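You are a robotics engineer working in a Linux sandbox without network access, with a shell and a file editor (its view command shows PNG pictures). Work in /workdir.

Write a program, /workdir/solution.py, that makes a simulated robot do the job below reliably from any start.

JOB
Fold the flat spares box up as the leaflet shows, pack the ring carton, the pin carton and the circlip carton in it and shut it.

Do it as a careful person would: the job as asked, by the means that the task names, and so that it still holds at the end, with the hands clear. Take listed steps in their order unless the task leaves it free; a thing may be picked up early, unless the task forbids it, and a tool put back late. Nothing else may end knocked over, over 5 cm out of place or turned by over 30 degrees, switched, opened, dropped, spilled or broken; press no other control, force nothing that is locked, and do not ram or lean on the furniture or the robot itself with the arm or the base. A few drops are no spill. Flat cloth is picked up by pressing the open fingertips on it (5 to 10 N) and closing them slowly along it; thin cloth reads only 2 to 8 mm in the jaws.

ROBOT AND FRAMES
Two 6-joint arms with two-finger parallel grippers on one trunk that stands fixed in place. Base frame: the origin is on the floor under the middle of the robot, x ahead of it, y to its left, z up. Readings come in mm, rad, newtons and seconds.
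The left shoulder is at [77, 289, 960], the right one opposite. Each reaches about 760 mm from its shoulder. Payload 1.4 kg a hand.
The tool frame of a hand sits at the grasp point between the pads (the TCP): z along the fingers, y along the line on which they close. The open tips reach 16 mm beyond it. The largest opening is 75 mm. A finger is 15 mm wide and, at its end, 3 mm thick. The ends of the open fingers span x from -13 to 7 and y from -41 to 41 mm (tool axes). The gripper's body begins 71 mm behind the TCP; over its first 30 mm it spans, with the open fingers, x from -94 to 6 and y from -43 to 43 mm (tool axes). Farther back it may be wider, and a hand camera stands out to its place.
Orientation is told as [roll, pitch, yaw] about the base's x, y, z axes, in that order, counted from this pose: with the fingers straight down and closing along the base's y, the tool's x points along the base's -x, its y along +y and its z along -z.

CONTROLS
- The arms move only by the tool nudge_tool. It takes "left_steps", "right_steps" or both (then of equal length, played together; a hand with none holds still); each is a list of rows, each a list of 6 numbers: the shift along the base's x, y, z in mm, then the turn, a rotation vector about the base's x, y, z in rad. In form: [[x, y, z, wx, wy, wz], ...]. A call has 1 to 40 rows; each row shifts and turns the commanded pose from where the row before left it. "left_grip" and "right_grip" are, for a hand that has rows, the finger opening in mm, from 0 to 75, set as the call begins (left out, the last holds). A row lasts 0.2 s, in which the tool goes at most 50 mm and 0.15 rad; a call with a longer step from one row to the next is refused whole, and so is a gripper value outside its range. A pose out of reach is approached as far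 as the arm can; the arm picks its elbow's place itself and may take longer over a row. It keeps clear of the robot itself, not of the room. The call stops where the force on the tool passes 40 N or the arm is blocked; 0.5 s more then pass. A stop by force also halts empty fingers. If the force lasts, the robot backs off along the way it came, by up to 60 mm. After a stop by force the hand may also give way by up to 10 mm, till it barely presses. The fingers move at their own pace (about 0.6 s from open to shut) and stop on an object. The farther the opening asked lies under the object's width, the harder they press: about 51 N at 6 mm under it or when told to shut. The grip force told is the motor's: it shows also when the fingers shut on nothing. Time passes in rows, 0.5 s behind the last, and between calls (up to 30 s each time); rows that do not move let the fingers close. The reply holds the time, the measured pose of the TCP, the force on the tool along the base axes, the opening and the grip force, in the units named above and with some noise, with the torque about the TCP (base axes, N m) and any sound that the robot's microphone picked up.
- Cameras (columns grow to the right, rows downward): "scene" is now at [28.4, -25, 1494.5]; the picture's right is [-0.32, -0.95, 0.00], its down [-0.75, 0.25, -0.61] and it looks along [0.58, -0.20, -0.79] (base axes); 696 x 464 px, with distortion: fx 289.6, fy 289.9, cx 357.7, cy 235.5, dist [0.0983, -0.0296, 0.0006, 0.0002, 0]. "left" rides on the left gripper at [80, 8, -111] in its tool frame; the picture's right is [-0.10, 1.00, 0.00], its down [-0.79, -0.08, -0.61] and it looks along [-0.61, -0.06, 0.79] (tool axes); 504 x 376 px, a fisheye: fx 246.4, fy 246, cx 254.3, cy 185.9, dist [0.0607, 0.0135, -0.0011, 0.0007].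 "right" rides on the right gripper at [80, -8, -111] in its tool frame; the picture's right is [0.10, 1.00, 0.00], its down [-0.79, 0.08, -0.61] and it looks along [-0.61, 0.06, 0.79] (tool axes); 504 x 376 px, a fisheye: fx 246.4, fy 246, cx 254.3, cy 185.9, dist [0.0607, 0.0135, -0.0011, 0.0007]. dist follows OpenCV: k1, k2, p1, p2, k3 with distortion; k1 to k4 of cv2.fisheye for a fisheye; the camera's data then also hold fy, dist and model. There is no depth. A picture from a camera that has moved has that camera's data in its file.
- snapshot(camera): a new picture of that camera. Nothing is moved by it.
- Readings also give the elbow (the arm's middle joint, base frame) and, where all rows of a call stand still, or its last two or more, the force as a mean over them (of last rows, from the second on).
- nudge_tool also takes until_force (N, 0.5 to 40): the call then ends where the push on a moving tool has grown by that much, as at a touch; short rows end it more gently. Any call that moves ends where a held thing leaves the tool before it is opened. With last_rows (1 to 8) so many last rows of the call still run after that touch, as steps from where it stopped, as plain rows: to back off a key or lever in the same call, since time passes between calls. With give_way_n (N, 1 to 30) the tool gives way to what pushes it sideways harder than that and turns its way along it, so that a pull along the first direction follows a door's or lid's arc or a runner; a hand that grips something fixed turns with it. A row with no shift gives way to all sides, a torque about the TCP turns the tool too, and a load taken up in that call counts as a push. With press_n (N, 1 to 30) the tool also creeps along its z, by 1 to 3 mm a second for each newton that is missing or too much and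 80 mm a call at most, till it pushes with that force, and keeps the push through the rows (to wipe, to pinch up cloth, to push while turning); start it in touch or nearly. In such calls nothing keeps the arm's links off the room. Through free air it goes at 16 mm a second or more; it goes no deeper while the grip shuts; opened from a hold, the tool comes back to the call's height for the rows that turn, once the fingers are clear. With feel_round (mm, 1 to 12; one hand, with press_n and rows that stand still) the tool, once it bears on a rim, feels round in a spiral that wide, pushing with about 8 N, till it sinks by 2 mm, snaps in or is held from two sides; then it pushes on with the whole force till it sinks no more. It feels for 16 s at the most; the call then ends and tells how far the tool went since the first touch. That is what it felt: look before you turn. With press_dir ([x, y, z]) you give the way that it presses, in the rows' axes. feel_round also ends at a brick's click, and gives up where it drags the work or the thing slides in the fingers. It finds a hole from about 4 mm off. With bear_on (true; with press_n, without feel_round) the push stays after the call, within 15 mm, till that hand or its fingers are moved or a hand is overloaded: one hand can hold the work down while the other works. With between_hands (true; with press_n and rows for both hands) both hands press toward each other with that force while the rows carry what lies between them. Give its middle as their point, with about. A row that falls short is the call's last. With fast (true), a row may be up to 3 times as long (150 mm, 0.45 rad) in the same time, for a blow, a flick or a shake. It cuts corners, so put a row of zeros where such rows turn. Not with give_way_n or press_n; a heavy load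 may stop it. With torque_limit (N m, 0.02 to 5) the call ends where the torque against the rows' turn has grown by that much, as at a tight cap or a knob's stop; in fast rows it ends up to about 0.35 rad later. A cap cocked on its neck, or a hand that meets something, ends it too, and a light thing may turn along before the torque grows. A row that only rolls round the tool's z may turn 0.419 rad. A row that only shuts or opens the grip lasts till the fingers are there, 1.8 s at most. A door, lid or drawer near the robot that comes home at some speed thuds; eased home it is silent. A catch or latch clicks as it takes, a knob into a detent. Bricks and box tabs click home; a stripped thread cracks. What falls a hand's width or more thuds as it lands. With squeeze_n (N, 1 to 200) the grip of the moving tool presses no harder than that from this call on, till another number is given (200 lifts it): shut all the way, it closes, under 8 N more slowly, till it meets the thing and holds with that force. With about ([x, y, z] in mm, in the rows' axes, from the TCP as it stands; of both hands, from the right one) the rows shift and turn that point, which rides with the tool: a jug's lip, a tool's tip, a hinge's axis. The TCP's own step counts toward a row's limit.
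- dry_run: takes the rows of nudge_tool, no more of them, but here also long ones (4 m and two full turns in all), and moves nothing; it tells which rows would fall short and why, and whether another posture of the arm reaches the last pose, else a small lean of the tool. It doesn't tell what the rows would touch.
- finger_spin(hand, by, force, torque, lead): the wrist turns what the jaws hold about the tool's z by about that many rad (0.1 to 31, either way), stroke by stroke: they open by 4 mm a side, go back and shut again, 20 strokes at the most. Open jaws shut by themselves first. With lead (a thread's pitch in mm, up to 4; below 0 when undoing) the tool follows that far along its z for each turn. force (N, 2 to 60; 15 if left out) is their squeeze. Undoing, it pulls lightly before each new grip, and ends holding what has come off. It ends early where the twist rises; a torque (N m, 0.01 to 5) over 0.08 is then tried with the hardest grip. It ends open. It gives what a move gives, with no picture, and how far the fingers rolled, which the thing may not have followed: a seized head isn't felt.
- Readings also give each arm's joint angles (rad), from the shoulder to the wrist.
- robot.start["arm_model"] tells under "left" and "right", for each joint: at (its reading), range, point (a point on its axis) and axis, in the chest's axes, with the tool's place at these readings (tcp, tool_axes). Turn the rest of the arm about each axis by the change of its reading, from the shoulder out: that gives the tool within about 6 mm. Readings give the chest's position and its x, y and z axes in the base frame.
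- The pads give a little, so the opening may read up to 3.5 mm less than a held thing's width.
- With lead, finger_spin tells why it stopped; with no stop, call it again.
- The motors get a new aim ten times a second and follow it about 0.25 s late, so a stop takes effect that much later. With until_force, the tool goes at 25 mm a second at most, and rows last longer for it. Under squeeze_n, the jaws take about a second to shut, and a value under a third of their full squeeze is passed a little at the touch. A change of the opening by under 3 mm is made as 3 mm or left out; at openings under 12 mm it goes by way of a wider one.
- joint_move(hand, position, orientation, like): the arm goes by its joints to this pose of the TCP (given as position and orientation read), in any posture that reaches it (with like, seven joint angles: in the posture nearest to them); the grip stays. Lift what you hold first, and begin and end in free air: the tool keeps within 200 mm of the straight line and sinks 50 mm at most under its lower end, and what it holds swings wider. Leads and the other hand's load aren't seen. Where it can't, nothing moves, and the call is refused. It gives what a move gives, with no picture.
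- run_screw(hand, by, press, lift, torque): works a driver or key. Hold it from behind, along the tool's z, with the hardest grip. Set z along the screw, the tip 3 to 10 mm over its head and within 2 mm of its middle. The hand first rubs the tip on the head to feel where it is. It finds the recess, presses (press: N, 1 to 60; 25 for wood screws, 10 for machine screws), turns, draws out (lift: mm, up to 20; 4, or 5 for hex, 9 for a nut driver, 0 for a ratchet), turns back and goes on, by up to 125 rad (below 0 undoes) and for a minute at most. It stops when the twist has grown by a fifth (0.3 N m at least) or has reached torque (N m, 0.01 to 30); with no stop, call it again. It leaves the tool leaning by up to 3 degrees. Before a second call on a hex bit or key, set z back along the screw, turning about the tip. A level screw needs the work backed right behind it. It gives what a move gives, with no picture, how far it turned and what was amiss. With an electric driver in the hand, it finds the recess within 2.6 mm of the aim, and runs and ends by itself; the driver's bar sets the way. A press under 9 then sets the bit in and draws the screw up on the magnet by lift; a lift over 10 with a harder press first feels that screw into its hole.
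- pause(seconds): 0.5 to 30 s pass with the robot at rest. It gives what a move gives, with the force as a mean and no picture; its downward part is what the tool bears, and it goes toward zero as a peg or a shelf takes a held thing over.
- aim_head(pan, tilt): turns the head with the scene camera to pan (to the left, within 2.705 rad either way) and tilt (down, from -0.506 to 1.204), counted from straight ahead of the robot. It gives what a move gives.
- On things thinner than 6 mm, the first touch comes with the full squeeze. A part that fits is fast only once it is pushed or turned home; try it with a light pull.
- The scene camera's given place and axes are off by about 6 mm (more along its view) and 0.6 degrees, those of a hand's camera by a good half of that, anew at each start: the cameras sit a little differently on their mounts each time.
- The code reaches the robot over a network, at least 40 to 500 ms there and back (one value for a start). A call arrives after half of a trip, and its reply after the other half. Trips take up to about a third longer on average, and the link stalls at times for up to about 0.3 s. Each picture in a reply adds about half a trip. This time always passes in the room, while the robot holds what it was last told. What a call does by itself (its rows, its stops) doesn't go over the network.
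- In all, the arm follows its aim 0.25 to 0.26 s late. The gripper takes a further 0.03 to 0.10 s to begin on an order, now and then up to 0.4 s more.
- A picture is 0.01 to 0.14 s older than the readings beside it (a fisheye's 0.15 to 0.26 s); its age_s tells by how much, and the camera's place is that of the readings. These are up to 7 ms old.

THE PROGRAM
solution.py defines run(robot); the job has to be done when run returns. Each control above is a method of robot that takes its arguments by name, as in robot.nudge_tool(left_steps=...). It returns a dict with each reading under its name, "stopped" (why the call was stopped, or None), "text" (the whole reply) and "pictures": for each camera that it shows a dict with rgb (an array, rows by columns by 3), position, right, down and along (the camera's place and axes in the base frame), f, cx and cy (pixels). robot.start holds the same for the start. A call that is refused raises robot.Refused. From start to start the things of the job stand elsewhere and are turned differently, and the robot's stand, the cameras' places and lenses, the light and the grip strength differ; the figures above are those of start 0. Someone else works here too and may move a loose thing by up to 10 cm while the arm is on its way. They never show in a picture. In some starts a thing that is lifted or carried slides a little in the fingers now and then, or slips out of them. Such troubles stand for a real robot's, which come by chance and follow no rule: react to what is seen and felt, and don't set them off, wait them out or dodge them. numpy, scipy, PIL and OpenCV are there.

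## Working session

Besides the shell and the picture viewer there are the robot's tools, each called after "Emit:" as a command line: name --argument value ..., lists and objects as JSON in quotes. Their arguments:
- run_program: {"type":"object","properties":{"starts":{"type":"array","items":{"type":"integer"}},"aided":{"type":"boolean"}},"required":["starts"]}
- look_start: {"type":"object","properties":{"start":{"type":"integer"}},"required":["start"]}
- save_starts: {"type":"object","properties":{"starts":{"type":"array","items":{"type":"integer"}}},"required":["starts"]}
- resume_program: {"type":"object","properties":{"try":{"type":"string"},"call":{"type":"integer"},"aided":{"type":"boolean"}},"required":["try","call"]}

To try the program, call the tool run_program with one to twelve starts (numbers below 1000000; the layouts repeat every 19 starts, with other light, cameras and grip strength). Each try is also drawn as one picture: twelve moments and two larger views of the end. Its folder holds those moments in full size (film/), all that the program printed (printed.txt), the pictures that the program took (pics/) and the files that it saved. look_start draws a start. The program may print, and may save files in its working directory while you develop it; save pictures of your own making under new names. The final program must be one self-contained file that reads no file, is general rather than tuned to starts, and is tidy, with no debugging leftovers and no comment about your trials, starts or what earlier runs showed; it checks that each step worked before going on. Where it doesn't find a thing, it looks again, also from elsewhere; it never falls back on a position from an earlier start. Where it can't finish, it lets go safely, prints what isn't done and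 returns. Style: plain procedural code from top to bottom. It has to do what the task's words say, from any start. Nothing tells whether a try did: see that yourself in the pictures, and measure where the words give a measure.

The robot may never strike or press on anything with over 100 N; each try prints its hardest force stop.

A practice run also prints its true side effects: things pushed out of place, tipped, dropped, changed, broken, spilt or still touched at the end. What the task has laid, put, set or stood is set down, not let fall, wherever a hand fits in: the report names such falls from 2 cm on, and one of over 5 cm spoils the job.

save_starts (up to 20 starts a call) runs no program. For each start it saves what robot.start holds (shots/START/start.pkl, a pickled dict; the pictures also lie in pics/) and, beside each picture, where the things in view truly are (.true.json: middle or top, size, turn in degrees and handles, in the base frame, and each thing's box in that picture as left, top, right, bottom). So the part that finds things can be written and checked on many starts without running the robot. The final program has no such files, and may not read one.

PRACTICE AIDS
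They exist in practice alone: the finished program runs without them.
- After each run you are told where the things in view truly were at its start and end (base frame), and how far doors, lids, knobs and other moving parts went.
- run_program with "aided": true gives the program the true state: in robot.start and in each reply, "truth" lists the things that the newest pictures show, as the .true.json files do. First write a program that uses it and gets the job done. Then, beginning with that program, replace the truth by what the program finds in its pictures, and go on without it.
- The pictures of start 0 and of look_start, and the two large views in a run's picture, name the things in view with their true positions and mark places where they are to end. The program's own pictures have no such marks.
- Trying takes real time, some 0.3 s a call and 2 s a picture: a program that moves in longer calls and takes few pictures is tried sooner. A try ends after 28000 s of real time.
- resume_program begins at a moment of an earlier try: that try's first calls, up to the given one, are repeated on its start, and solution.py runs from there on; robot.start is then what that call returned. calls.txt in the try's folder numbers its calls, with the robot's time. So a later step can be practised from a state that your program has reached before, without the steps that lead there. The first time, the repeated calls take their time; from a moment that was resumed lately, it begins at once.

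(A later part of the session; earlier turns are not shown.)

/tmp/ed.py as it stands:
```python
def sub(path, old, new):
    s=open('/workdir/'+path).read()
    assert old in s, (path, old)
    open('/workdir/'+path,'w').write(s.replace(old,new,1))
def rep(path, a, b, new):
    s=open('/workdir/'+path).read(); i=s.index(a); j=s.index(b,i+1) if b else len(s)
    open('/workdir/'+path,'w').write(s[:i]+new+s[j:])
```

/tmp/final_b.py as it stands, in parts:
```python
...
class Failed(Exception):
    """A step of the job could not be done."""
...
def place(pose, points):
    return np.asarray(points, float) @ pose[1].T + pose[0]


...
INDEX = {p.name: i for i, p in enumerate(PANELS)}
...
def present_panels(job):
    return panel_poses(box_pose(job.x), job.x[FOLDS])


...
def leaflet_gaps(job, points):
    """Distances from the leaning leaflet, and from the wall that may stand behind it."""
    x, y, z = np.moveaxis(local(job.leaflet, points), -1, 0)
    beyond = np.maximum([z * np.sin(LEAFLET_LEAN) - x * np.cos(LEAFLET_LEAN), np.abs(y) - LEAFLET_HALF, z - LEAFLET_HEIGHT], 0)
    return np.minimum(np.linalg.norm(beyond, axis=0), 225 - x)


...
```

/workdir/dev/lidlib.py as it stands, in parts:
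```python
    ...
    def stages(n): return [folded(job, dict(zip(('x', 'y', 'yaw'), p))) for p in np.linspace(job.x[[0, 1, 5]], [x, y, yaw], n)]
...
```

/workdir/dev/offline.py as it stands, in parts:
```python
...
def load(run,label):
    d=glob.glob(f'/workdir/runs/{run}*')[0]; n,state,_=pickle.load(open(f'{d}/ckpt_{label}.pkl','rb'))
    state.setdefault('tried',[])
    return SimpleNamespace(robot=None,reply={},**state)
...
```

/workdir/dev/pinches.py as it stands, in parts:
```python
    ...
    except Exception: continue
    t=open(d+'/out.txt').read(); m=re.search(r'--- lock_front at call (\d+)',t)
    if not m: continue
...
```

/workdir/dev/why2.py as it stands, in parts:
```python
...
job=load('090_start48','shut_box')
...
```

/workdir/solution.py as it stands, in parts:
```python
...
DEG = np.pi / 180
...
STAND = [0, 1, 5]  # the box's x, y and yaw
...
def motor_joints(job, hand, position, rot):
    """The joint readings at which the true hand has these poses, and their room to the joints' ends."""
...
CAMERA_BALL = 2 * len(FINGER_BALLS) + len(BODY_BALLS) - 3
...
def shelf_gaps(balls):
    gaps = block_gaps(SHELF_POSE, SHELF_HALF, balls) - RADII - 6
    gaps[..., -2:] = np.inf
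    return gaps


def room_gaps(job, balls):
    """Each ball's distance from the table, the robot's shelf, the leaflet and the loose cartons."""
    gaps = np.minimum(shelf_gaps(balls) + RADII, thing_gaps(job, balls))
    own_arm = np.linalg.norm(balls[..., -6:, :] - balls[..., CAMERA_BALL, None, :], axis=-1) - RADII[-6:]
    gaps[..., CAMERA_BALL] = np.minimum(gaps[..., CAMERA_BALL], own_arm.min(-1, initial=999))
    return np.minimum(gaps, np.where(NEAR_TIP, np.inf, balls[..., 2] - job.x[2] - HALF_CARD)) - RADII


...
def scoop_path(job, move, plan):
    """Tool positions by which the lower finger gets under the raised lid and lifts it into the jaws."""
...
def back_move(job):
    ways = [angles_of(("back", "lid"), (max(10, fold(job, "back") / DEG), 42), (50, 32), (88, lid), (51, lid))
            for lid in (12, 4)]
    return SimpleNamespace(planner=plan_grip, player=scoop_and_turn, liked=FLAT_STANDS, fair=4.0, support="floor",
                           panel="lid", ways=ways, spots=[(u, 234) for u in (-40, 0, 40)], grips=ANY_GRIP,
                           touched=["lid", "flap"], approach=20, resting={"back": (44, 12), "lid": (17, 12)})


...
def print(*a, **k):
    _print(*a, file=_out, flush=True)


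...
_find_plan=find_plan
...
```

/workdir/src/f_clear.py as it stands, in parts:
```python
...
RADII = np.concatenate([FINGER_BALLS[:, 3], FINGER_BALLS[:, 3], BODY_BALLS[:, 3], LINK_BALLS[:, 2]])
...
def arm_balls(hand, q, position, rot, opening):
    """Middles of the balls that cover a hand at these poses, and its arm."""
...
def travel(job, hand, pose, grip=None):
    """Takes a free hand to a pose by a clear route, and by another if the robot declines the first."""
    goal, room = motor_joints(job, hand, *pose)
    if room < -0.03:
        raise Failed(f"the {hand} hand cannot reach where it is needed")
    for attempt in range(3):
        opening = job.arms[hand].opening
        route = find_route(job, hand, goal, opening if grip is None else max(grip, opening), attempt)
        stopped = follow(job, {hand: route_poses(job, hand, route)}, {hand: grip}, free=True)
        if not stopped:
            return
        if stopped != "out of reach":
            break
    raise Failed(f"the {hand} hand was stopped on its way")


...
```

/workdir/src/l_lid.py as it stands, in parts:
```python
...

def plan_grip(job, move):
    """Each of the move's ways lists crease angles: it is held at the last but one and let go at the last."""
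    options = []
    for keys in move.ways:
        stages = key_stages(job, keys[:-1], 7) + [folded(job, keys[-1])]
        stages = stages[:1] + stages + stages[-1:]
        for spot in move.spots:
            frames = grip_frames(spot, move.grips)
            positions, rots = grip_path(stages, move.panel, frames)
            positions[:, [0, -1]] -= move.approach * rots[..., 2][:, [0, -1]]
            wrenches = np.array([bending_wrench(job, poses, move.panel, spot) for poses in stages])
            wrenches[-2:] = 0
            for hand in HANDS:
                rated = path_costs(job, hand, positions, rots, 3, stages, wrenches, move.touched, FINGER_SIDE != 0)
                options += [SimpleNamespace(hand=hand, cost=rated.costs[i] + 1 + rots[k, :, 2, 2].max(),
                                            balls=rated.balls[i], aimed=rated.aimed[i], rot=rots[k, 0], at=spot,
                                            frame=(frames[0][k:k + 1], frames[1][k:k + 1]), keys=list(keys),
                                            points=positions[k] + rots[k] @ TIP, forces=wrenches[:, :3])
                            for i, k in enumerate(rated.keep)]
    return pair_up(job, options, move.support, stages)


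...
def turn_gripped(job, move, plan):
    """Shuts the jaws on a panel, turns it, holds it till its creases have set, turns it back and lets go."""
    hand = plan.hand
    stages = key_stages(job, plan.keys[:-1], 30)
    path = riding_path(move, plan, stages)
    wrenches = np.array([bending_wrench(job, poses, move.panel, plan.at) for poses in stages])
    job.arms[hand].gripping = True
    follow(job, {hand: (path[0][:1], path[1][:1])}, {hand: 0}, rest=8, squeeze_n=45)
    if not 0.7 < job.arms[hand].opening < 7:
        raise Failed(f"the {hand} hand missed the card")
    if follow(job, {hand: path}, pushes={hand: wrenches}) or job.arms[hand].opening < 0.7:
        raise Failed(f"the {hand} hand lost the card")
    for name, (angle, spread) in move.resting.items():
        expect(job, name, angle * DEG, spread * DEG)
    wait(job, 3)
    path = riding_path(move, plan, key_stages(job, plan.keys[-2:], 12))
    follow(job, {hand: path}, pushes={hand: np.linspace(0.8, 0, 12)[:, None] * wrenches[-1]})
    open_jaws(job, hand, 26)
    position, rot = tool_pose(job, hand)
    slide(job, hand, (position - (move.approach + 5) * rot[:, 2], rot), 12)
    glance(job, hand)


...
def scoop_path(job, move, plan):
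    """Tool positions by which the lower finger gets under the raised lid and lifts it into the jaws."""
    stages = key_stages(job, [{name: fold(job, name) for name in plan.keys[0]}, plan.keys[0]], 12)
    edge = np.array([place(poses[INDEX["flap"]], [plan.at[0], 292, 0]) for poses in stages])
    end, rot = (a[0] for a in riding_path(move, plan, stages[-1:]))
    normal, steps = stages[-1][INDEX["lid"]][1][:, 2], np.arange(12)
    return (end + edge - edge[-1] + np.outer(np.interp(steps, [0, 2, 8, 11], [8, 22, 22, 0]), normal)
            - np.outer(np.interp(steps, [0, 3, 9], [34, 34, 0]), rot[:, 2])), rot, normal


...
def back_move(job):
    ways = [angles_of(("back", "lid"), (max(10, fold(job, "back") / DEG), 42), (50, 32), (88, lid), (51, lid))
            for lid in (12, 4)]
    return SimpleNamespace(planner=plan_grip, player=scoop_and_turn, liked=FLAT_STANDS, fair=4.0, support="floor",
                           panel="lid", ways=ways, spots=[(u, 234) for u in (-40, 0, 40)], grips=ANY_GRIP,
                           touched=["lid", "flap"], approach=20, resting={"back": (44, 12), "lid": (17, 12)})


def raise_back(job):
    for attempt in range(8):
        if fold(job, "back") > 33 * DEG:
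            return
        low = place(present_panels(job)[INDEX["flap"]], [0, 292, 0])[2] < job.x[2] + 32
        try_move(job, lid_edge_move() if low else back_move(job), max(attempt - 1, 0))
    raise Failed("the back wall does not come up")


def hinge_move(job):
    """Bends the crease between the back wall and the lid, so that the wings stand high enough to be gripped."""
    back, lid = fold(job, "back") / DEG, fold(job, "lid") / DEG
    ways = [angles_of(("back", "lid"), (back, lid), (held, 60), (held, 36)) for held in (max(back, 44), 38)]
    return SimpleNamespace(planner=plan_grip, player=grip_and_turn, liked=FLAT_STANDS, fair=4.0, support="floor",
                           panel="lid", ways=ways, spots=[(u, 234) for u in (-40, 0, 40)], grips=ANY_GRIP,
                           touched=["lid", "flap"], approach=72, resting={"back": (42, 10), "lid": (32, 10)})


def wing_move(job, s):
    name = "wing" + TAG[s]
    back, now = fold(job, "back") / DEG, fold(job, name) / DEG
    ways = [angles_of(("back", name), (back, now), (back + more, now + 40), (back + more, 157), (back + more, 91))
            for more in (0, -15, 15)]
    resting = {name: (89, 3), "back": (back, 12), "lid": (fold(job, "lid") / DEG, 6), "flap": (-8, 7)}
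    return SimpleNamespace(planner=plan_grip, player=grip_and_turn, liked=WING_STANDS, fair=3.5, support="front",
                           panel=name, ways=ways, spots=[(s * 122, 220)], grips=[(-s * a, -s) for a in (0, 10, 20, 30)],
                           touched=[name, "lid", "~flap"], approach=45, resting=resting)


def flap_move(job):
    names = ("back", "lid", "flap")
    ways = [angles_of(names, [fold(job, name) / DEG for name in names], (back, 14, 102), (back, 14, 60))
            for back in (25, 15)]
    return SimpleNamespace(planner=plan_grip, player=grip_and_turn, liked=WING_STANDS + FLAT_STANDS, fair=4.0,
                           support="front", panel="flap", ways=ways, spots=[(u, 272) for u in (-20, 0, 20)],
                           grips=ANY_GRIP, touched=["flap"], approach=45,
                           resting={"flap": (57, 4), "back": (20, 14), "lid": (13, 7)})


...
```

```bash
cd /workdir && cat src/j_slide.py
```

```text
# ---------------------------------------------------------------- sliding the box to where the hands can work

def stand_poses(job, stands):
    """Poses of the box for rows of x, y and yaw."""
    return np.concatenate([stands[..., :2], np.full_like(stands[..., :1], job.x[2])], -1), spin(2, stands[..., 2])


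def stand_costs(job, stands):
    """Rates places for the box by its room from other things and by how well the table bears its floor."""
    poses = panel_poses((np.zeros(3), np.eye(3)), job.x[FOLDS])
    spots = grid_points(np.linspace(-75, 75, 6), np.arange(-160, 250, 25), [0])
    card = np.vstack([place(pose, np.vstack([EDGES.at[EDGES.panel == k][::4], spots[outside(PANELS[k], spots) <= 0]]))
                      for k, pose in enumerate(poses)])
    origins, rots = stand_poses(job, stands)
    points = origins[..., None, :] + turned(rots, card)
    floor = origins[..., None, :] + turned(rots, grid_points([-WALL_U, WALL_U], [-WALL_V, WALL_V], [0]))
    return (crowding(thing_gaps(job, points).min(-1), 8, 28) + 3 * (~on_table(job, floor)).sum(-1)
            + crowding(block_gaps(SHELF_POSE, SHELF_HALF, points).min(-1), 4, 40)
            + crowding(np.linalg.norm(points[..., :2], axis=-1).min(-1) - COLUMN_RADIUS, 4, 18))


def wall_pinches(job):
    """Spots and tool rotations, in the box frame, at which a standing wall can be pinched, and what they cost."""
    leans = np.arange(-40, 41, 10)
    if job.locked:
        walls = [(HOLD_SPOTS["front"][::2], tool_choices(np.pi / 2, [0], leans, [90, 270]))]
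    else:
        walls = [(grid_points([s * (WALL_U + 24 / np.tan(fold(job, "side" + TAG[s])))], [-30, 0, 30], [24]),
                  tool_choices(heading_of(-s * EX), [12, 0, -10], leans, [90, 270]))
                 for s in (-1, 1) if fold(job, "side" + TAG[s]) > 62 * DEG]
    pairs = [(spot, rot) for spots, rots in walls for spot in spots for rot in rots]
    return np.reshape([p[0] for p in pairs], (-1, 3)), np.reshape([p[1] for p in pairs], (-1, 3, 3))


def slide_pieces(job, route):
    """Splits a route of the box into pieces that one pinch each can do. Returns None if it cannot be done."""
    spots, rots = wall_pinches(job)
    held = spots - np.einsum("nij,nj->ni", rots, lowest_point(rots) * [1, 0, 1])
    origins, axes = stand_poses(job, route)
    positions, turns = origins + np.einsum("kij,nj->nki", axes, held), axes @ rots[:, None]
    touched = FRONT_PANELS if job.locked else ("side-", "side+")
    balls = arm_balls("left", np.zeros((len(rots), 6)), positions[:, 0], turns[:, 0], PINCH_OPENING)
    gaps = card_gaps(present_panels(job), balls, touched, FINGER_SIDE != 0)[:, :-len(LINK_BALLS)].min(1)
    costs = np.full((2,) + positions.shape[:2], np.inf)
    for i, hand in enumerate(HANDS):
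        for k in range(len(route)):
            rated = path_costs(job, hand, positions[:, k, None], turns[:, k, None], PINCH_OPENING, [], np.zeros(3))
            costs[i, rated.keep, k] = rated.costs + (crowding(gaps, 3, 10) + 2 * (1 + rots[:, 2, 2]))[rated.keep]
    pieces, first = [], 0
    while first < len(route) - 1:
        worst = np.maximum.accumulate(costs[..., first:], -1)
        steps = (worst < 3).sum(-1) - 1
        if steps.max() < 1 or len(pieces) > 3:
            return None
        i, n = np.unravel_index(worst[..., steps.max()].argmin(), steps.shape)
        pieces.append(SimpleNamespace(hand=HANDS[i], spot=spots[n], rot=rots[n],
                                      route=route[first:first + steps.max() + 1]))
        first += steps.max()
    return pieces


def plan_slide(job, goal):
    """A clear way for the box to the place goal, as pieces, or None."""
    start, count = job.x[STAND], 120
    moves = np.tile([*(goal - start)[:2], wrap(goal[2] - start[2])], (count, 1))
    if abs(moves[0, 2]) > 2:
        moves[::2, 2] -= np.sign(moves[0, 2]) * 2 * np.pi
    share = np.linspace(0, 1, int(np.linalg.norm(moves[0] * [1, 1, 300]) / 22) + 6)[:, None]
    waves, bows = np.sin(np.pi * share * [1, 2, 3]) / [1, 2, 3], np.zeros((3, 3))
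    for spread in (1, 0.6, 0.3, 0.15):
        bows = bows + job.random.normal(0, spread, (count, 3, 3)) * np.linspace(0, 1, count)[:, None, None] * [80, 80, 0.3]
        routes = start + share * moves[:, None] + waves @ bows
        crowded = stand_costs(job, routes)
        crowded -= crowded[0, 0] * (1 - share[:, 0]) ** 2
        lengths = np.linalg.norm(np.diff(routes, axis=1) * [1, 1, 200], axis=-1).sum(1)
        ranks = np.argsort(crowded.max(1) + crowded.mean(1) + lengths / 200)
        for k in ranks[:2]:
            pieces = slide_pieces(job, routes[k]) if crowded[k].max() < 2.5 else None
            if pieces:
                return pieces
        bows, moves = bows[ranks[0]], moves[[ranks[0]] * count]
    return None


def slide_box(job, piece):
    """Pinches a wall and slides the box along a route."""
    hand = piece.hand
    park(job, OTHER[hand])
    pinch_wall(job, hand, piece.spot, box_pose(job.x)[1] @ piece.rot)
    tool, box, thickness = tool_pose(job, hand), box_pose(job.x), job.arms[hand].opening
    held = local(box, tool[0]), box[1].T @ tool[1]
    share = np.linspace(0, 1, 2 * len(piece.route))
    route = between(piece.route, share * (len(piece.route) - 1))
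    off = job.x[STAND] - route[0]
    origins, axes = stand_poses(job, route + np.outer(1 - share, [*off[:2], wrap(off[2])]))
    origins[:-1, 2] += 3
    stopped = follow(job, {hand: (origins + axes @ held[0], axes @ held[1])})
    tool = tool_pose(job, hand)
    rot = tool[1] @ held[1].T
    job.x[STAND] = *(tool[0] - rot @ held[0])[:2], heading_of(rot[:, 0])
    loosen(job, 6, 3 * DEG)
    if stopped or job.arms[hand].opening < thickness - 1.2:
        raise Failed("the box did not follow the hand")
    stand_off(job, hand)
    aim_head(job, heading_of(job.x))
    glance(job, hand)


def imagined(job, stand):
    """A copy of the job with the box at another place and both hands free."""
    trial = twin(job)
    trial.x[STAND] = stand
    trial.arms = {hand: SimpleNamespace(**{**vars(arm), "holds": None}) for hand, arm in job.arms.items()}
    return trial


def stands_to_try(job, liked):
    """Free places for the box, well apart, from those nearest to a liked one or to its mirror image on."""
    liked = liked + [(x, -y, 180 - yaw) for x, y, yaw in liked]
    stands = grid_points(np.arange(260, 541, 15), np.arange(-300, 301, 15), np.arange(-180, 180, 7.5) * DEG)

    def apart(other):
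        offsets = stands - other
        return np.hypot(np.hypot(offsets[:, 0], 0.6 * offsets[:, 1]), 130 * wrap(offsets[:, 2]))

    ranks = np.min([apart([x, y, yaw * DEG]) for x, y, yaw in liked], 0) + 0.12 * apart(job.x[STAND])
    ranks += 25 * (np.cos(stands[:, 2]) * np.cos(job.x[5]) < 0)
    nearest = np.argsort(ranks)[:12000]
    stands, ranks = stands[nearest], ranks[nearest]
    costs = stand_costs(job, stands)
    ranks = np.where(costs < 1.5, ranks + 25 * costs, np.inf)
    picks = []
    while len(picks) < 80 and np.isfinite(ranks.min()):
        picks.append(stands[ranks.argmin()])
        ranks[apart(picks[-1]) < 32] = np.inf
    return picks


def slide_for(job, move, total):
    """The pieces of a slide to a place at which a move costs clearly less than total; none if there is no such place."""
    best, pieces = total - 1, []
    for tried, stand in enumerate(stands_to_try(job, move.liked)):
        if best < move.fair - 1 + 0.12 * tried and (pieces or tried > 24):
            break
        total = move.planner(imagined(job, stand), move).total
        way = plan_slide(job, stand) if total < best else None
        if way:
            best, pieces = total, way
    return pieces


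def find_plan(job, move):
    """Plans a move. Where the hands cannot do it well, the box is first slid to a better place."""
    plan = move.planner(job, move)
    for _ in range(3):
        pieces = slide_for(job, move, plan.total) if plan.total > move.fair and len(wall_pinches(job)[0]) else []
        if not pieces:
            break
        for piece in pieces:
            slide_box(job, piece)
        plan = move.planner(job, move)
    if plan is NO_PLAN:
        raise Failed("the hands cannot get at the box")
    return plan


def put_back(job, hand):
    """Sets a carton that a hand still holds up in the air down where it was taken."""
    arm = job.arms[hand]
    if arm.load is None or arm.opening < 12 or place(tool_pose(job, hand), arm.load)[:, 2].min() < job.x[2] + 10:
        return
    position, rot = arm.taken
    if np.linalg.norm((tool_pose(job, hand)[0] - position)[:2]) > 60:
        travel(job, hand, (position + CARRY_HEIGHT * EZ, rot))
    slide(job, hand, (position + 20 * EZ, rot), 14)
    slide(job, hand, (position - EZ, rot), 6, free=False, rest=1)


def let_go(job):
    """Frees both hands, the one that holds the box down last, and parks them."""
    for hand in sorted(HANDS, key=lambda h: job.arms[h].holds is not None):
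        put_back(job, hand)
        if np.linalg.norm(tool_pose(job, hand)[0] - park_pose(hand)[0]) > 40:
            stand_off(job, hand, np.clip(job.x[2] + 72 - tip_place(job, hand)[2], 45, 75))
    first, second = sorted(HANDS, key=lambda h: -tool_pose(job, h)[0][2])
    try:
        park(job, first)
    except Failed:
        stand_off(job, first)
    park(job, second)
    park(job, first)


def try_move(job, move, attempt):
    """Plans and plays a move; later attempts go about it differently. After trouble it lets go and looks again."""
    job.variety, job.before = 0.5 * attempt, job.x[FOLDS].copy()
    job.tried = job.tried if attempt else []
    try:
        job.tried = job.tried + [find_plan(job, move)]
        move.player(job, move, job.tried[-1])
    except (Failed, job.robot.Refused):
        let_go(job)
        doubt(job, PANELS[INDEX[move.panel]].line, 20 * DEG)
        look_again(job)
    if (job.x[FOLDS] - job.before).max() > 8 * DEG:
        job.tried = []
    job.variety = 0.0
```

```bash
cd /workdir && cp -r src /tmp/src_before_scoop && python3 - <<'EOF'
exec(open('/workdir/dev/ed.py').read())
sub('src/l_lid.py','''def plan_grip(job, move):
    """Each of the move's ways lists crease angles: it is held at the last but one and let go at the last."""
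    options = []
''','''def far_edge(poses, u):
    return place(poses[INDEX["flap"]], [u, 292, 0])


def plan_grip(job, move):
    """Each of the move's ways lists crease angles: it is held at the last but one and let go at the last.

    If the first has the lid higher than it lies now, the hand comes in that much lower.
    """
    options = []
''')
sub('src/l_lid.py','''            positions[:, [0, -1]] -= move.approach * rots[..., 2][:, [0, -1]]
''','''            positions[:, 0] += far_edge(present_panels(job), spot[0]) - far_edge(stages[0], spot[0])
            positions[:, [0, -1]] -= [[move.approach], [move.retreat]] * rots[..., 2][:, [0, -1]]
''')
sub('src/l_lid.py','(position - (move.approach + 5) * rot[:, 2], rot)','(position - (move.retreat + 5) * rot[:, 2], rot)')
sub('src/l_lid.py','''np.array([place(poses[INDEX["flap"]], [plan.at[0], 292, 0]) for poses in stages])''','''np.array([far_edge(poses, plan.at[0]) for poses in stages])''')
sub('src/l_lid.py','''approach=20, resting={"back": (44, 12), "lid": (17, 12)})''','''approach=74, retreat=20, resting={"back": (44, 12), "lid": (17, 12)})''')
sub('src/l_lid.py','''        low = place(present_panels(job)[INDEX["flap"]], [0, 292, 0])[2] < job.x[2] + 32''','''        low = far_edge(present_panels(job), 0)[2] < job.x[2] + 32''')
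sub('src/l_lid.py','''approach=72, resting''','''approach=72, retreat=72, resting''')
sub('src/l_lid.py','''approach=45, resting=resting)''','''approach=45, retreat=45, resting=resting)''')
sub('src/l_lid.py','''touched=["flap"], approach=45,
''','''touched=["flap"], approach=45, retreat=45,
''')
sub('src/f_clear.py','''    if room < -0.03:
        raise Failed(f"the {hand} hand cannot reach where it is needed")
    for attempt in range(3):''','''    if room < -0.03 or (leaflet_gaps(job, arm_balls(hand, goal, *pose, 0)) < RADII).any():
        raise Failed(f"the {hand} hand cannot reach where it is needed")
    for attempt in range(3):''')
EOF
grep -n "approach" src/*.py; cat dev/teleport.py; cat dev/all.py dev/common.py; cat build.py
```

```text
src/l_lid.py:57:            positions[:, [0, -1]] -= [[move.approach], [move.retreat]] * rots[..., 2][:, [0, -1]]
src/l_lid.py:102:    travel(job, hand, (position - move.approach * rot[:, 2], rot), 45)
src/l_lid.py:146:                           touched=["lid", "flap"], approach=74, retreat=20, resting={"back": (44, 12), "lid": (17, 12)})
src/l_lid.py:164:                           touched=["lid", "flap"], approach=72, retreat=72, resting={"back": (42, 10), "lid": (32, 10)})
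src/l_lid.py:175:                           touched=[name, "lid", "~flap"], approach=45, retreat=45, resting=resting)
src/l_lid.py:184:                           grips=ANY_GRIP, touched=["flap"], approach=45, retreat=45,
"""teleport.py COLUMN RUN...: plans the side walls, ears, front and roll with ideal moves"""
exec(open('/workdir/dev/offline.py').read())
import time
cv2.setNumThreads(1); np.set_printoptions(precision=0,suppress=True,linewidth=200)
def slide_box(job,piece):
    poses=panel_poses((np.zeros(3),np.eye(3)),job.x[FOLDS]); card=np.vstack([place(p,k.ring) for p,k in zip(poses,PANELS)])
    o,r=stand_poses(job,piece.route); pts=o[:,None]+turned(r,card)
    job.x[STAND]=piece.route[-1]; OUT.append('[%s %s col%.0f th%.0f]'%(piece.hand[0],(piece.route[-1]/[1,1,DEG]).round().astype(int),np.linalg.norm(pts[...,:2],axis=-1).min()-86,thing_gaps(job,pts).min()))
    for a in job.arms.values(): a.holds=None
def do(job,tag,move,**after):
    job.tried=[]; job.variety=0
    try: p=_find_plan(job,move); OUT.append('%s %s%.1f'%(tag,p.hand[0],p.total)+(' lean%.0f'%(100*(box_pose(job.x)[1].T@p.rot[:,2])[0]) if tag=='roll' else ''))
    except Failed: OUT.append(tag+' NONE')
    for n,a in after.items(): expect(job,n,a*DEG,1*DEG)
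Failed.__init__=lambda s,*a:None
COLUMN_RADIUS=float(sys.argv[1])
for run in sys.argv[2:]:
    job=load(run,'fold_ears'); OUT=[]; t=time.time()
    for a in job.arms.values(): a.holds=None
    for end in ('front','back'):
        for s in TAG: do(job,end[0]+'e'+TAG[s],ear_move(job,end,s,0),**{end+' ear'+TAG[s]:83})
    do(job,'pry',front_move(job,0),rim=5,inner=3)
    do(job,'lift',front_move(job,0),front=55,rim=12,inner=6)
    do(job,'roll',roll_move(job)); expect_rolled(job); job.locked=True
    do(job,'be+',back_ear_move(job,1),**{'back ear+':90,'back ear-':90})
    print(run,'%.0fs'%(time.time()-t),' '.join(OUT),flush=True)

def tipbox(job,h,T=TIP): return local(box_pose(job.x),tip_place(job,h,T))
def tr(name): return DEV.truth.get(TRUE_NAMES[SHORT.index(name)],{}).get('now',np.nan)
def tb():
    b=DEV.truth.get('flat spares box'); return b['centre']+[b['yaw'],b['tilt']] if b else [0]*5
def cheat(job):
    for n,k in zip(TRUE_NAMES,PANELS[1:]):
        t=DEV.truth.get(n,{}).get('now')
        if t is not None: expect(job,k.name,t*DEG,1*DEG)
def trs(job=None):
    s=''
    for i,k in enumerate(SHORT):
        t=tr(k); e=job.x[FOLDS][i]/DEG if job else t
        if abs(t-DEV.shown.get(k,0))>2.5 or abs(t-e)>6: s+=' %s %.0f'%(k,t)+('/%.0f'%e if abs(t-e)>2.5 else '')+('MISS' if abs(t-e)>12 else ''); DEV.shown[k]=t
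    return s+(' TILT %.0f'%tb()[4] if tb()[4]>1 else '')
DEV.shown={}; DEV.cheat=True; DEV.extra=True; DEV.verbose=False
def snap(job,*names):
    for n in names: take_picture(job,n)
def note(job,hand,tag=''):
    b=tb(); print('%4d %s %s box %.0f %.0f y%.0f (%+.0f %+.0f %+.0f)'%(DEV.calls,hand[0],tag,b[0],b[1],b[3],job.x[0]-b[0],job.x[1]-b[1],wrap(job.x[5]-b[3]*DEG)/DEG)+trs(job))
_glance=glance; _look_again=look_again; _read=read_creases; _fit_share=fit_share
def fit_share(views):
    DEV.share=' '.join('%d/%d'%(v.fit.shown,v.fit.sought) for v in views); return _fit_share(views)
def glance(job,hand):
    try: return _glance(job,hand)
    finally: note(job,hand,DEV.share)
def look_again(job):
    try: return _look_again(job)
    finally: note(job,'A',DEV.share)
_find_plan=find_plan
def find_plan(job,move):
    t=time.process_time(); name=move.planner.__name__[5:]+' '+getattr(move,'panel',getattr(move,'name',''))
    try: p=_find_plan(job,move)
    finally: t=time.process_time()-t
    B=box_pose(job.x)[1]
    print('%4d >> %s: %s %.1f/%.1f at %s z %s hold %s %s var %.1f %.0fs'%(DEV.calls,name,p.hand[0],getattr(p,'cost',0),p.total,np.round(getattr(p,'at',getattr(p,'slot',0))),(B.T@p.rot[:,2]*100).round(),getattr(p,'spot',[0,0])[:2],(B.T@getattr(p,'hold_rot',B)[:,2]*100).round(),job.variety,t))
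    return p
_slide_box=slide_box
def slide_box(job,piece):
    print('%4d >> slide %s at %s from %s to %s'%(DEV.calls,piece.hand[0],piece.spot,(piece.route[0]/[1,1,DEG]).round(),(piece.route[-1]/[1,1,DEG]).round())); _slide_box(job,piece)
_try_move=try_move
def try_move(job,move,attempt):
    ckpt(job,'%d'%DEV.calls,DEV.step,True); _try_move(job,move,attempt)
def _failed(self,*a):
    Exception.__init__(self,*a); print('%4d !! %s'%(DEV.calls,a[0]),trs())
Failed.__init__=_failed
_lean_on=lean_on
def lean_on(job,plan,point,force,rows=5):
    _lean_on(job,plan,point,force,rows)
    if DEV.verbose: print('       lean',np.array(point,float),force,'at',box_tip(job,plan),trs())
_push_along=push_along
def push_along(job,plan,track,*a):
    r=_push_along(job,plan,track,*a); print('       pushed %.0f%% %.1f N'%(100*r[0]/(len(track.points)-1),np.linalg.norm(r[1])),trs()); return r
DEV_STEPS=[(f.__name__,f) for _,f in STEPS]

def DEVSHOW(job,move,plan,tag):
    arm=job.arms[plan.hand]; way=PANELS[INDEX[move.crease]].way; i,o=pry_tips(job,move,plan.rot,arm.opening); i,o=tipbox(job,plan.hand,i),tipbox(job,plan.hand,o)
    _print('%s%s[w%.1f g%.0f z%.0f I%.0f,%.1f O%.0f,%.1f t%.0f]'%('\n      ' if tag=='press' else '',tag,arm.opening,job.reply[plan.hand+'_grip_force'],job.reply[plan.hand+'_wrist_force'][2],way@i,i[2],way@o,o[2],tr(SHORT[INDEX[move.crease]-1])),end=' ',file=_out,flush=True)
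#!/usr/bin/env python3
"""build.py EXPERIMENT [RUN LABEL]: joins src/*.py and a dev script into solution.py"""
import sys,glob,base64,pickle
parts=[f for f in sorted(glob.glob('/workdir/src/[a-y]_*.py'))]
s=''.join(open(f).read() for f in parts)
if sys.argv[1]!='final':
    res='None'
    if len(sys.argv)>2:
        d=sorted(glob.glob('/workdir/runs/'+(sys.argv[2] if '_' in sys.argv[2] else '%03d_*'%int(sys.argv[2]))))[0]
        if sys.argv[3][0]=='v':
            v=[v for v in pickle.load(open(d+'/log.pkl','rb'))[1] if v[0]==int(sys.argv[3][1:])][0]
            b=pickle.dumps((v[0],v[4],'x'))
        else: b=open(f'{d}/ckpt_{sys.argv[3]}.pkl','rb').read()
        res=repr((sys.argv[4] if len(sys.argv)>4 else '',base64.b64encode(b).decode())); print('resume',d.split('/')[-1],'call',pickle.loads(b)[0])
    s+='\n\nRESUME = '+res+'\n'+open('/workdir/src/z_dev.py').read()+open('/workdir/dev/common.py').read()+'\n\n'+open(f'/workdir/dev/{sys.argv[1]}.py').read()
open('/workdir/solution.py','w').write(s.rstrip()+'\n')
compile(s,'solution.py','exec')
import os,builtins,dis,types
os.makedirs('/tmp/chk',exist_ok=True); os.chdir('/tmp/chk'); g={'__name__':'x'}; code=compile(s,'solution.py','exec'); exec(code,g)
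def names(c):
    for i in dis.get_instructions(c):
        if i.opname=='LOAD_GLOBAL' and i.argval not in g and not hasattr(builtins,i.argval): print('UNDEFINED',i.argval,'in',c.co_name)
    for k in c.co_consts:
        if isinstance(k,types.CodeType): names(k)
names(code)
```

```bash
cd /workdir && cat > /tmp/scoop_test.py <<'EOF'
exec(open('/workdir/dev/offline.py').read().replace("/workdir/solution.py",__import__('sys').argv[1]))
import time,re
cv2.setNumThreads(1); np.set_printoptions(precision=0,suppress=True,linewidth=200)
def slide_box(job,piece):
    job.x[STAND]=piece.route[-1]; OUT.append('[%s %s]'%(piece.hand[0],(piece.route[-1]/[1,1,DEG]).round().astype(int)))
    for a in job.arms.values(): a.holds=None
Failed.__init__=lambda s,*a:None
for d in sorted(glob.glob('/workdir/runs/12[67]_*')):
    run=os.path.basename(d); txt=open(d+'/out.txt').read()
    c=int(re.search(r'^\s*(\d+) >> grip lid',txt,re.M).group(1))
    label=max(int(f.split('_')[-1][:-4]) for f in glob.glob(d+'/ckpt_[0-9]*.pkl') if int(f.split('_')[-1][:-4])<=c)
    job=load(run,label); OUT=[str((job.x[STAND]/[1,1,DEG]).round().astype(int))]; t=time.time(); job.tried=[]; job.variety=0
    move=back_move(job)
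    try:
        p=_find_plan(job,move)
        path,rot,normal=scoop_path(job,move,p); path=np.vstack([path[0]-40*rot[:,2],path])
        rots=np.broadcast_to(rot,(len(path),3,3)); q,room=motor_joints(job,p.hand,path,rots)
        b=arm_balls(p.hand,q,path,rots,48)
        OUT.append('%s %.1f/%.1f at %s leaflet %.0f room %.0f jr %.2f'%(p.hand[0],p.cost,p.total,p.at,(leaflet_gaps(job,b)-RADII).min(),room_gaps(job,b).min(),room.min()))
    except Failed: OUT.append('NONE')
    print(run,int(run.split('start')[1])%19,'%.0fs'%(time.time()-t),' '.join(OUT),flush=True)
EOF
cp solution.py /tmp/old_all.py; ./build.py all; cp solution.py /tmp/new_all.py
(python3 /tmp/scoop_test.py /tmp/old_all.py > /tmp/so.txt 2>&1 &) ; python3 /tmp/scoop_test.py /tmp/new_all.py > /tmp/sn.txt 2>&1; sleep 5; paste -d'\n' /tmp/so.txt /tmp/sn.txt
```

```text
126_start166 14 3s [348  42  15] l 0.7/2.4 at (-40, 234) leaflet 213 room -38 jr 0.54
126_start166 14 11s [348  42  15] [l [380  45   7]] l 0.4/2.2 at (0, 234) leaflet 113 room 30 jr 0.65
126_start167 15 2s [354  87  14] l 0.6/2.3 at (-40, 234) leaflet 214 room -38 jr 0.64
126_start167 15 4s [354  87  14] l 0.6/2.5 at (40, 234) leaflet 143 room 15 jr 0.66
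126_start168 16 2s [371 152  -7] l 0.4/3.1 at (-40, 234) leaflet 181 room 41 jr 0.42
126_start168 16 3s [371 152  -7] l 0.4/3.1 at (-40, 234) leaflet 181 room 41 jr 0.42
126_start169 17 3s [409 100  -1] l 0.6/2.5 at (-40, 234) leaflet 214 room 36 jr 0.68
126_start169 17 4s [409 100  -1] l 0.6/2.5 at (-40, 234) leaflet 214 room 36 jr 0.68
126_start170 18 4s [393  60   8] l 0.3/2.3 at (-40, 234) leaflet -1 room -5 jr 0.67
126_start170 18 18s [393  60   8] [r [470  60  22]] l 0.8/3.6 at (40, 234) leaflet 28 room 22 jr 0.78
126_start171 0 5s [442  45  -8] l 0.7/2.6 at (-40, 234) leaflet 252 room 34 jr 0.69
126_start171 0 3s [442  45  -8] l 0.7/2.6 at (-40, 234) leaflet 252 room 34 jr 0.69
126_start172 1 2s [440  61   0] l 0.4/2.9 at (-40, 234) leaflet 236 room 37 jr 0.40
126_start172 1 4s [440  61   0] l 0.4/3.1 at (-40, 234) leaflet 236 room 37 jr 0.40
126_start173 2 3s [410  83  15] l 0.4/2.5 at (-40, 234) leaflet 284 room -8 jr 0.60
126_start173 2 4s [410  83  15] l 0.6/2.9 at (0, 234) leaflet 250 room 30 jr 0.56
126_start174 3 4s [425 106   1] l 0.7/2.7 at (-40, 234) leaflet 264 room 34 jr 0.72
126_start174 3 2s [425 106   1] l 0.7/2.7 at (-40, 234) leaflet 264 room 34 jr 0.72
126_start175 4 10s [398 172 -17] [l [425  45   0]] l 0.4/2.2 at (-40, 234) leaflet 214 room 41 jr 0.80
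126_start175 4 12s [398 172 -17] [l [425  45   0]] l 0.4/2.2 at (-40, 234) leaflet 214 room 41 jr 0.80
126_start176 5 3s [394  -4  15] l 0.7/2.3 at (-40, 234) leaflet 10 room -27 jr 0.62
126_start176 5 20s [394  -4  15] [r [380   0 142]] r 2.3/3.5 at (-40, 234) leaflet 452 room -19 jr 0.56
126_start177 6 4s [424  36  -1] l 0.4/2.5 at (-40, 234) leaflet 248 room 25 jr 0.83
126_start177 6 1s [424  36  -1] l 0.4/2.6 at (-40, 234) leaflet 248 room 25 jr 0.83
127_start185 14 4s [345  62  15] l 0.8/2.6 at (-40, 234) leaflet 217 room -38 jr 0.56
127_start185 14 5s [345  62  15] [l [380  45   8]] l 0.5/2.5 at (0, 234) leaflet 114 room 30 jr 0.66
127_start189 18 2s [408  59  15] l 0.6/2.8 at (-40, 234) leaflet 27 room -12 jr 0.77
127_start189 18 10s [408  59  15] [l [350 165  22]] l 0.3/3.0 at (0, 234) leaflet 32 room -8 jr 0.56
127_start190 0 3s [441  58   0] l 0.4/2.5 at (-40, 234) leaflet 254 room 32 jr 0.44
127_start190 0 1s [441  58   0] l 0.4/2.5 at (-40, 234) leaflet 254 room 32 jr 0.44
127_start191 1 2s [435  61   1] l 0.4/2.7 at (-40, 234) leaflet 234 room 34 jr 0.42
127_start191 1 1s [435  61   1] l 0.4/2.8 at (-40, 234) leaflet 234 room 34 jr 0.42
127_start193 3 5s [398 133   0] l 0.6/3.1 at (-40, 234) leaflet 291 room 25 jr 0.63
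127_start193 3 1s [398 133   0] l 0.6/3.1 at (-40, 234) leaflet 291 room 25 jr 0.63
127_start194 4 2s [407  85  -8] l 0.4/2.7 at (-40, 234) leaflet 198 room 34 jr 0.51
127_start194 4 1s [407  85  -8] l 0.4/2.7 at (-40, 234) leaflet 198 room 34 jr 0.51
127_start195 5 2s [394 -17  16] l 0.7/2.1 at (-40, 234) leaflet 24 room -29 jr 0.55
127_start195 5 10s [394 -17  16] [r [455   0  23]] l 3.9/6.2 at (40, 234) leaflet 4 room 0 jr 0.60
127_start197 7 2s [438  61   1] l 0.4/2.4 at (-40, 234) leaflet 291 room 39 jr 0.76
127_start197 7 1s [438  61   1] l 0.4/2.4 at (-40, 234) leaflet 291 room 39 jr 0.76
127_start198 8 6s [409  44   8] l 0.4/2.3 at (-40, 234) leaflet 141 room 31 jr 0.69
127_start198 8 1s [409  44   8] l 0.4/2.4 at (-40, 234) leaflet 141 room 31 jr 0.69
127_start208 18 2s [397  59   8] l 0.3/2.4 at (-40, 234) leaflet 5 room 1 jr 0.67
127_start208 18 5s [397  59   8] [l [410  60   8]] l 1.2/3.7 at (0, 234) leaflet 15 room 11 jr 0.83
127_start214 5 5s [393   1  15] l 0.8/2.4 at (-40, 234) leaflet 8 room -26 jr 0.62
127_start214 5 8s [393   1  15] [r [440   0  15]] l 2.5/4.4 at (0, 234) leaflet 16 room 10 jr 0.64
127_start233 5 2s [392 -16  16] l 0.7/2.3 at (-40, 234) leaflet 24 room -30 jr 0.54
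127_start233 5 6s [392 -16  16] [r [365 -60   0]] l 0.9/2.6 at (0, 234) leaflet 33 room 22 jr 0.72
```

```bash
cd /workdir && cat > /tmp/scoop_test2.py <<'EOF'
exec(open('/workdir/dev/offline.py').read().replace("/workdir/solution.py",'/tmp/old_all.py'))
import time,re
cv2.setNumThreads(1); np.set_printoptions(precision=0,suppress=True,linewidth=200)
for run in ['126_start166','126_start173','126_start176','127_start189','127_start195','127_start214','127_start185']:
    d='/workdir/runs/'+run; txt=open(d+'/out.txt').read()
    c=int(re.search(r'^\s*(\d+) >> grip lid',txt,re.M).group(1))
    label=max(int(f.split('_')[-1][:-4]) for f in glob.glob(d+'/ckpt_[0-9]*.pkl') if int(f.split('_')[-1][:-4])<=c)
    job=load(run,label); job.tried=[]; job.variety=0
    move=back_move(job); p=move.planner(job,move)
    path,rot,normal=scoop_path(job,move,p); path=np.vstack([path[0]-40*rot[:,2],path])
    rots=np.broadcast_to(rot,(len(path),3,3)); q,room=motor_joints(job,p.hand,path,rots)
    b=arm_balls(p.hand,q,path,rots,48); g=room_gaps(job,b); k,i=np.unravel_index(g.argmin(),g.shape)
    print(run,'step',k,'ball',i,i-CAMERA_BALL,b[k,i],'gap %.0f shelf %.0f'%(g.min(),shelf_gaps(b)[k,i]), g.min(1))
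    print('\n'.join(l for l in txt.split('\n') if re.match(r'\s*\[?(\d+)',l) and c<=int(re.match(r'\s*\[?(\d+)',l).group(1))<=c+22))
EOF
python3 /tmp/scoop_test2.py
```

```text
126_start166 step 1 ball 57 0 [134. 348. 880.] gap -38 shelf -38 [ -6. -38. -23.  -8.   2.   8.  13.  18.  23.  27.  26.  29.  32.]
 423 l 92/93 box 350 40 y15 (-2 +2 -0) bk -0 lid 15 flp 1
 423 >> grip lid: l 0.7/2.4 at [-40 234] z [  0. -62. -79.] hold [-32.  40.] [  4.  60. -80.] var 0.0 1s
 430 l 87/156 box 349 40 y15 (-1 +2 +0)
   [431] left hand out of reach, approached as far as the arm can: row 3 (row 3: the arm would meet the robot's body; short by 5.0 mm and 0.0 rad)
 441 l 44/93 box 350 40 y15 (-2 +3 +0) bk 44 lid 10
 441 >> grip lid: l 0.2/0.8 at [  0 234] z [ -0. -60. -80.] hold [  0. -20.] [  0.  21. -98.] var 0.0 1s
126_start173 step 1 ball 57 0 [196. 387. 888.] gap -8 shelf -8 [ 7. -8. -0. 11. 19. 24. 29. 34. 39. 43. 43. 45. 47.]
 371 l 135/168 box 404 92 y16 (+6 -9 -1) lid 17
 371 >> grip lid: l 0.4/2.5 at [-40 234] z [ -0. -62. -79.] hold [-32.  20.] [  0.  41. -91.] var 0.0 1s
 378 l 92/170 box 404 92 y16 (+6 -9 -1)
 389 l 28/63 box 404 92 y16 (+6 -9 -1) bk 44 lid 13 flp -2
 389 >> grip lid: l 0.3/1.3 at [-40 234] z [ 26. -55. -80.] hold [-32.  20.] [0. 0. 0.] var 0.0 1s
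 391 l 74/94 box 404 92 y16 (+7 -9 -1)
126_start176 step 1 ball 57 0 [177. 298. 885.] gap -27 shelf -27 [ -1. -27. -15.  -1.   8.  13.  18.  23.  28.  32.  31.  34.  37.]
 499 l 134/149 box 394 -7 y15 (-0 +3 +0) bk 0 lid 17
 499 >> grip lid: l 0.7/2.3 at [-40 234] z [  0. -62. -79.] hold [-64.  40.] [ 13.  58. -80.] var 0.0 1s
 504 l 117/146 box 394 -7 y15 (-1 +3 +0)
 515 l 30/81 box 395 -6 y15 (-1 +1 +0) bk 44/41 lid 11 flp -1
 515 >> grip lid: l 0.4/0.9 at [ 40 234] z [ 26. -57. -78.] hold [-32. -20.] [ -0.  21. -98.] var 0.0 1s
 520 l 45/52 box 394 -7 y15 (+0 +2 +1)
127_start189 step 1 ball 57 0 [193. 362. 887.] gap -12 shelf -12 [  5. -12.  -3.   9.  17.  22.  28.  32.  37.  42.  41.  44.  47.]
 398 l 125/153 box 413 60 y15 (-5 -1 +0) lid 16
 398 >> grip lid: l 0.6/2.8 at [-40 234] z [  0. -62. -79.] hold [-64.  40.] [  8.  59. -80.] var 0.0 1s
 405 l 106/158 box 413 61 y15 (-4 -1 +0)
 416 l 44/84 box 414 61 y15 (-4 -1 +1) bk 44 lid 12 flp -1/2
 416 >> grip lid: l 0.2/1.0 at [-40 234] z [  0. -58. -82.] hold [-32. -20.] [  0.  21. -98.] var 0.0 1s
127_start195 step 1 ball 57 0 [174. 283. 887.] gap -29 shelf -29 [  0. -29. -15.  -1.   8.  13.  18.  23.  28.  32.  31.  34.  36.]
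 436 l 111/143 box 389 -17 y16 (+5 +0 +0) bk -0 lid 18
 436 >> grip lid: l 0.7/2.1 at [-40 234] z [ -0. -62. -79.] hold [-64.  40.] [ 15.  58. -80.] var 0.0 1s
 441 l 115/152 box 389 -16 y16 (+5 -1 +0)
 452 l 53/74 box 389 -16 y16 (+5 -1 +0) bk 44 lid 10 flp -1/2
 452 >> grip lid: l 0.4/0.9 at [ 40 234] z [ 26. -59. -76.] hold [  0. -20.] [ 21.  20. -96.] var 0.0 1s
 457 l 51/61 box 389 -17 y16 (+5 -0 +0)
127_start214 step 1 ball 57 0 [178. 303. 887.] gap -26 shelf -26 [  1. -26. -13.   0.   9.  14.  19.  23.  28.  32.  31.  34.  36.]
 522 l 146/172 box 392 -2 y15 (+1 +3 +0) bk -0 lid 18
 522 >> grip lid: l 0.8/2.4 at [-40 234] z [ -0. -62. -79.] hold [-64.  40.] [ 12.  58. -80.] var 0.0 1s
 527 l 114/146 box 392 -1 y15 (+1 +3 +0)
 538 l 24/80 box 392 -1 y15 (+2 +1 -0) bk 44/39 lid 11/15 flp -1
 538 >> grip lid: l 0.4/0.9 at [ 40 234] z [ 26. -58. -78.] hold [-32. -20.] [  0.  21. -98.] var 0.0 1s
 543 l 45/48 box 392 -1 y15 (+2 +1 -0)
127_start185 step 1 ball 57 0 [133. 369. 879.] gap -38 shelf -38 [ -7. -38. -24.  -9.   1.   7.  12.  17.  21.  26.  25.  28.  31.]
 386 l 96/105 box 347 59 y14 (-2 +3 +1) bk -0 lid 15
 386 >> grip lid: l 0.8/2.6 at [-40 234] z [ -0. -62. -79.] hold [-32.  40.] [  2.  60. -80.] var 0.0 1s
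 393 l 99/170 box 347 60 y14 (-1 +2 +1)
   [394] left hand out of reach, approached as far as the arm can: row 3 (row 3: the arm would meet the robot's body; short by 7.0 mm and 0.0 rad)
 404 l 21/96 box 348 60 y15 (-3 +2 -0) bk 44 lid 10 flp -0
 404 >> grip lid: l 0.2/0.8 at [  0 234] z [ -0. -61. -79.] hold [  0. -20.] [  0.  21. -98.] var 0.0 1s
```

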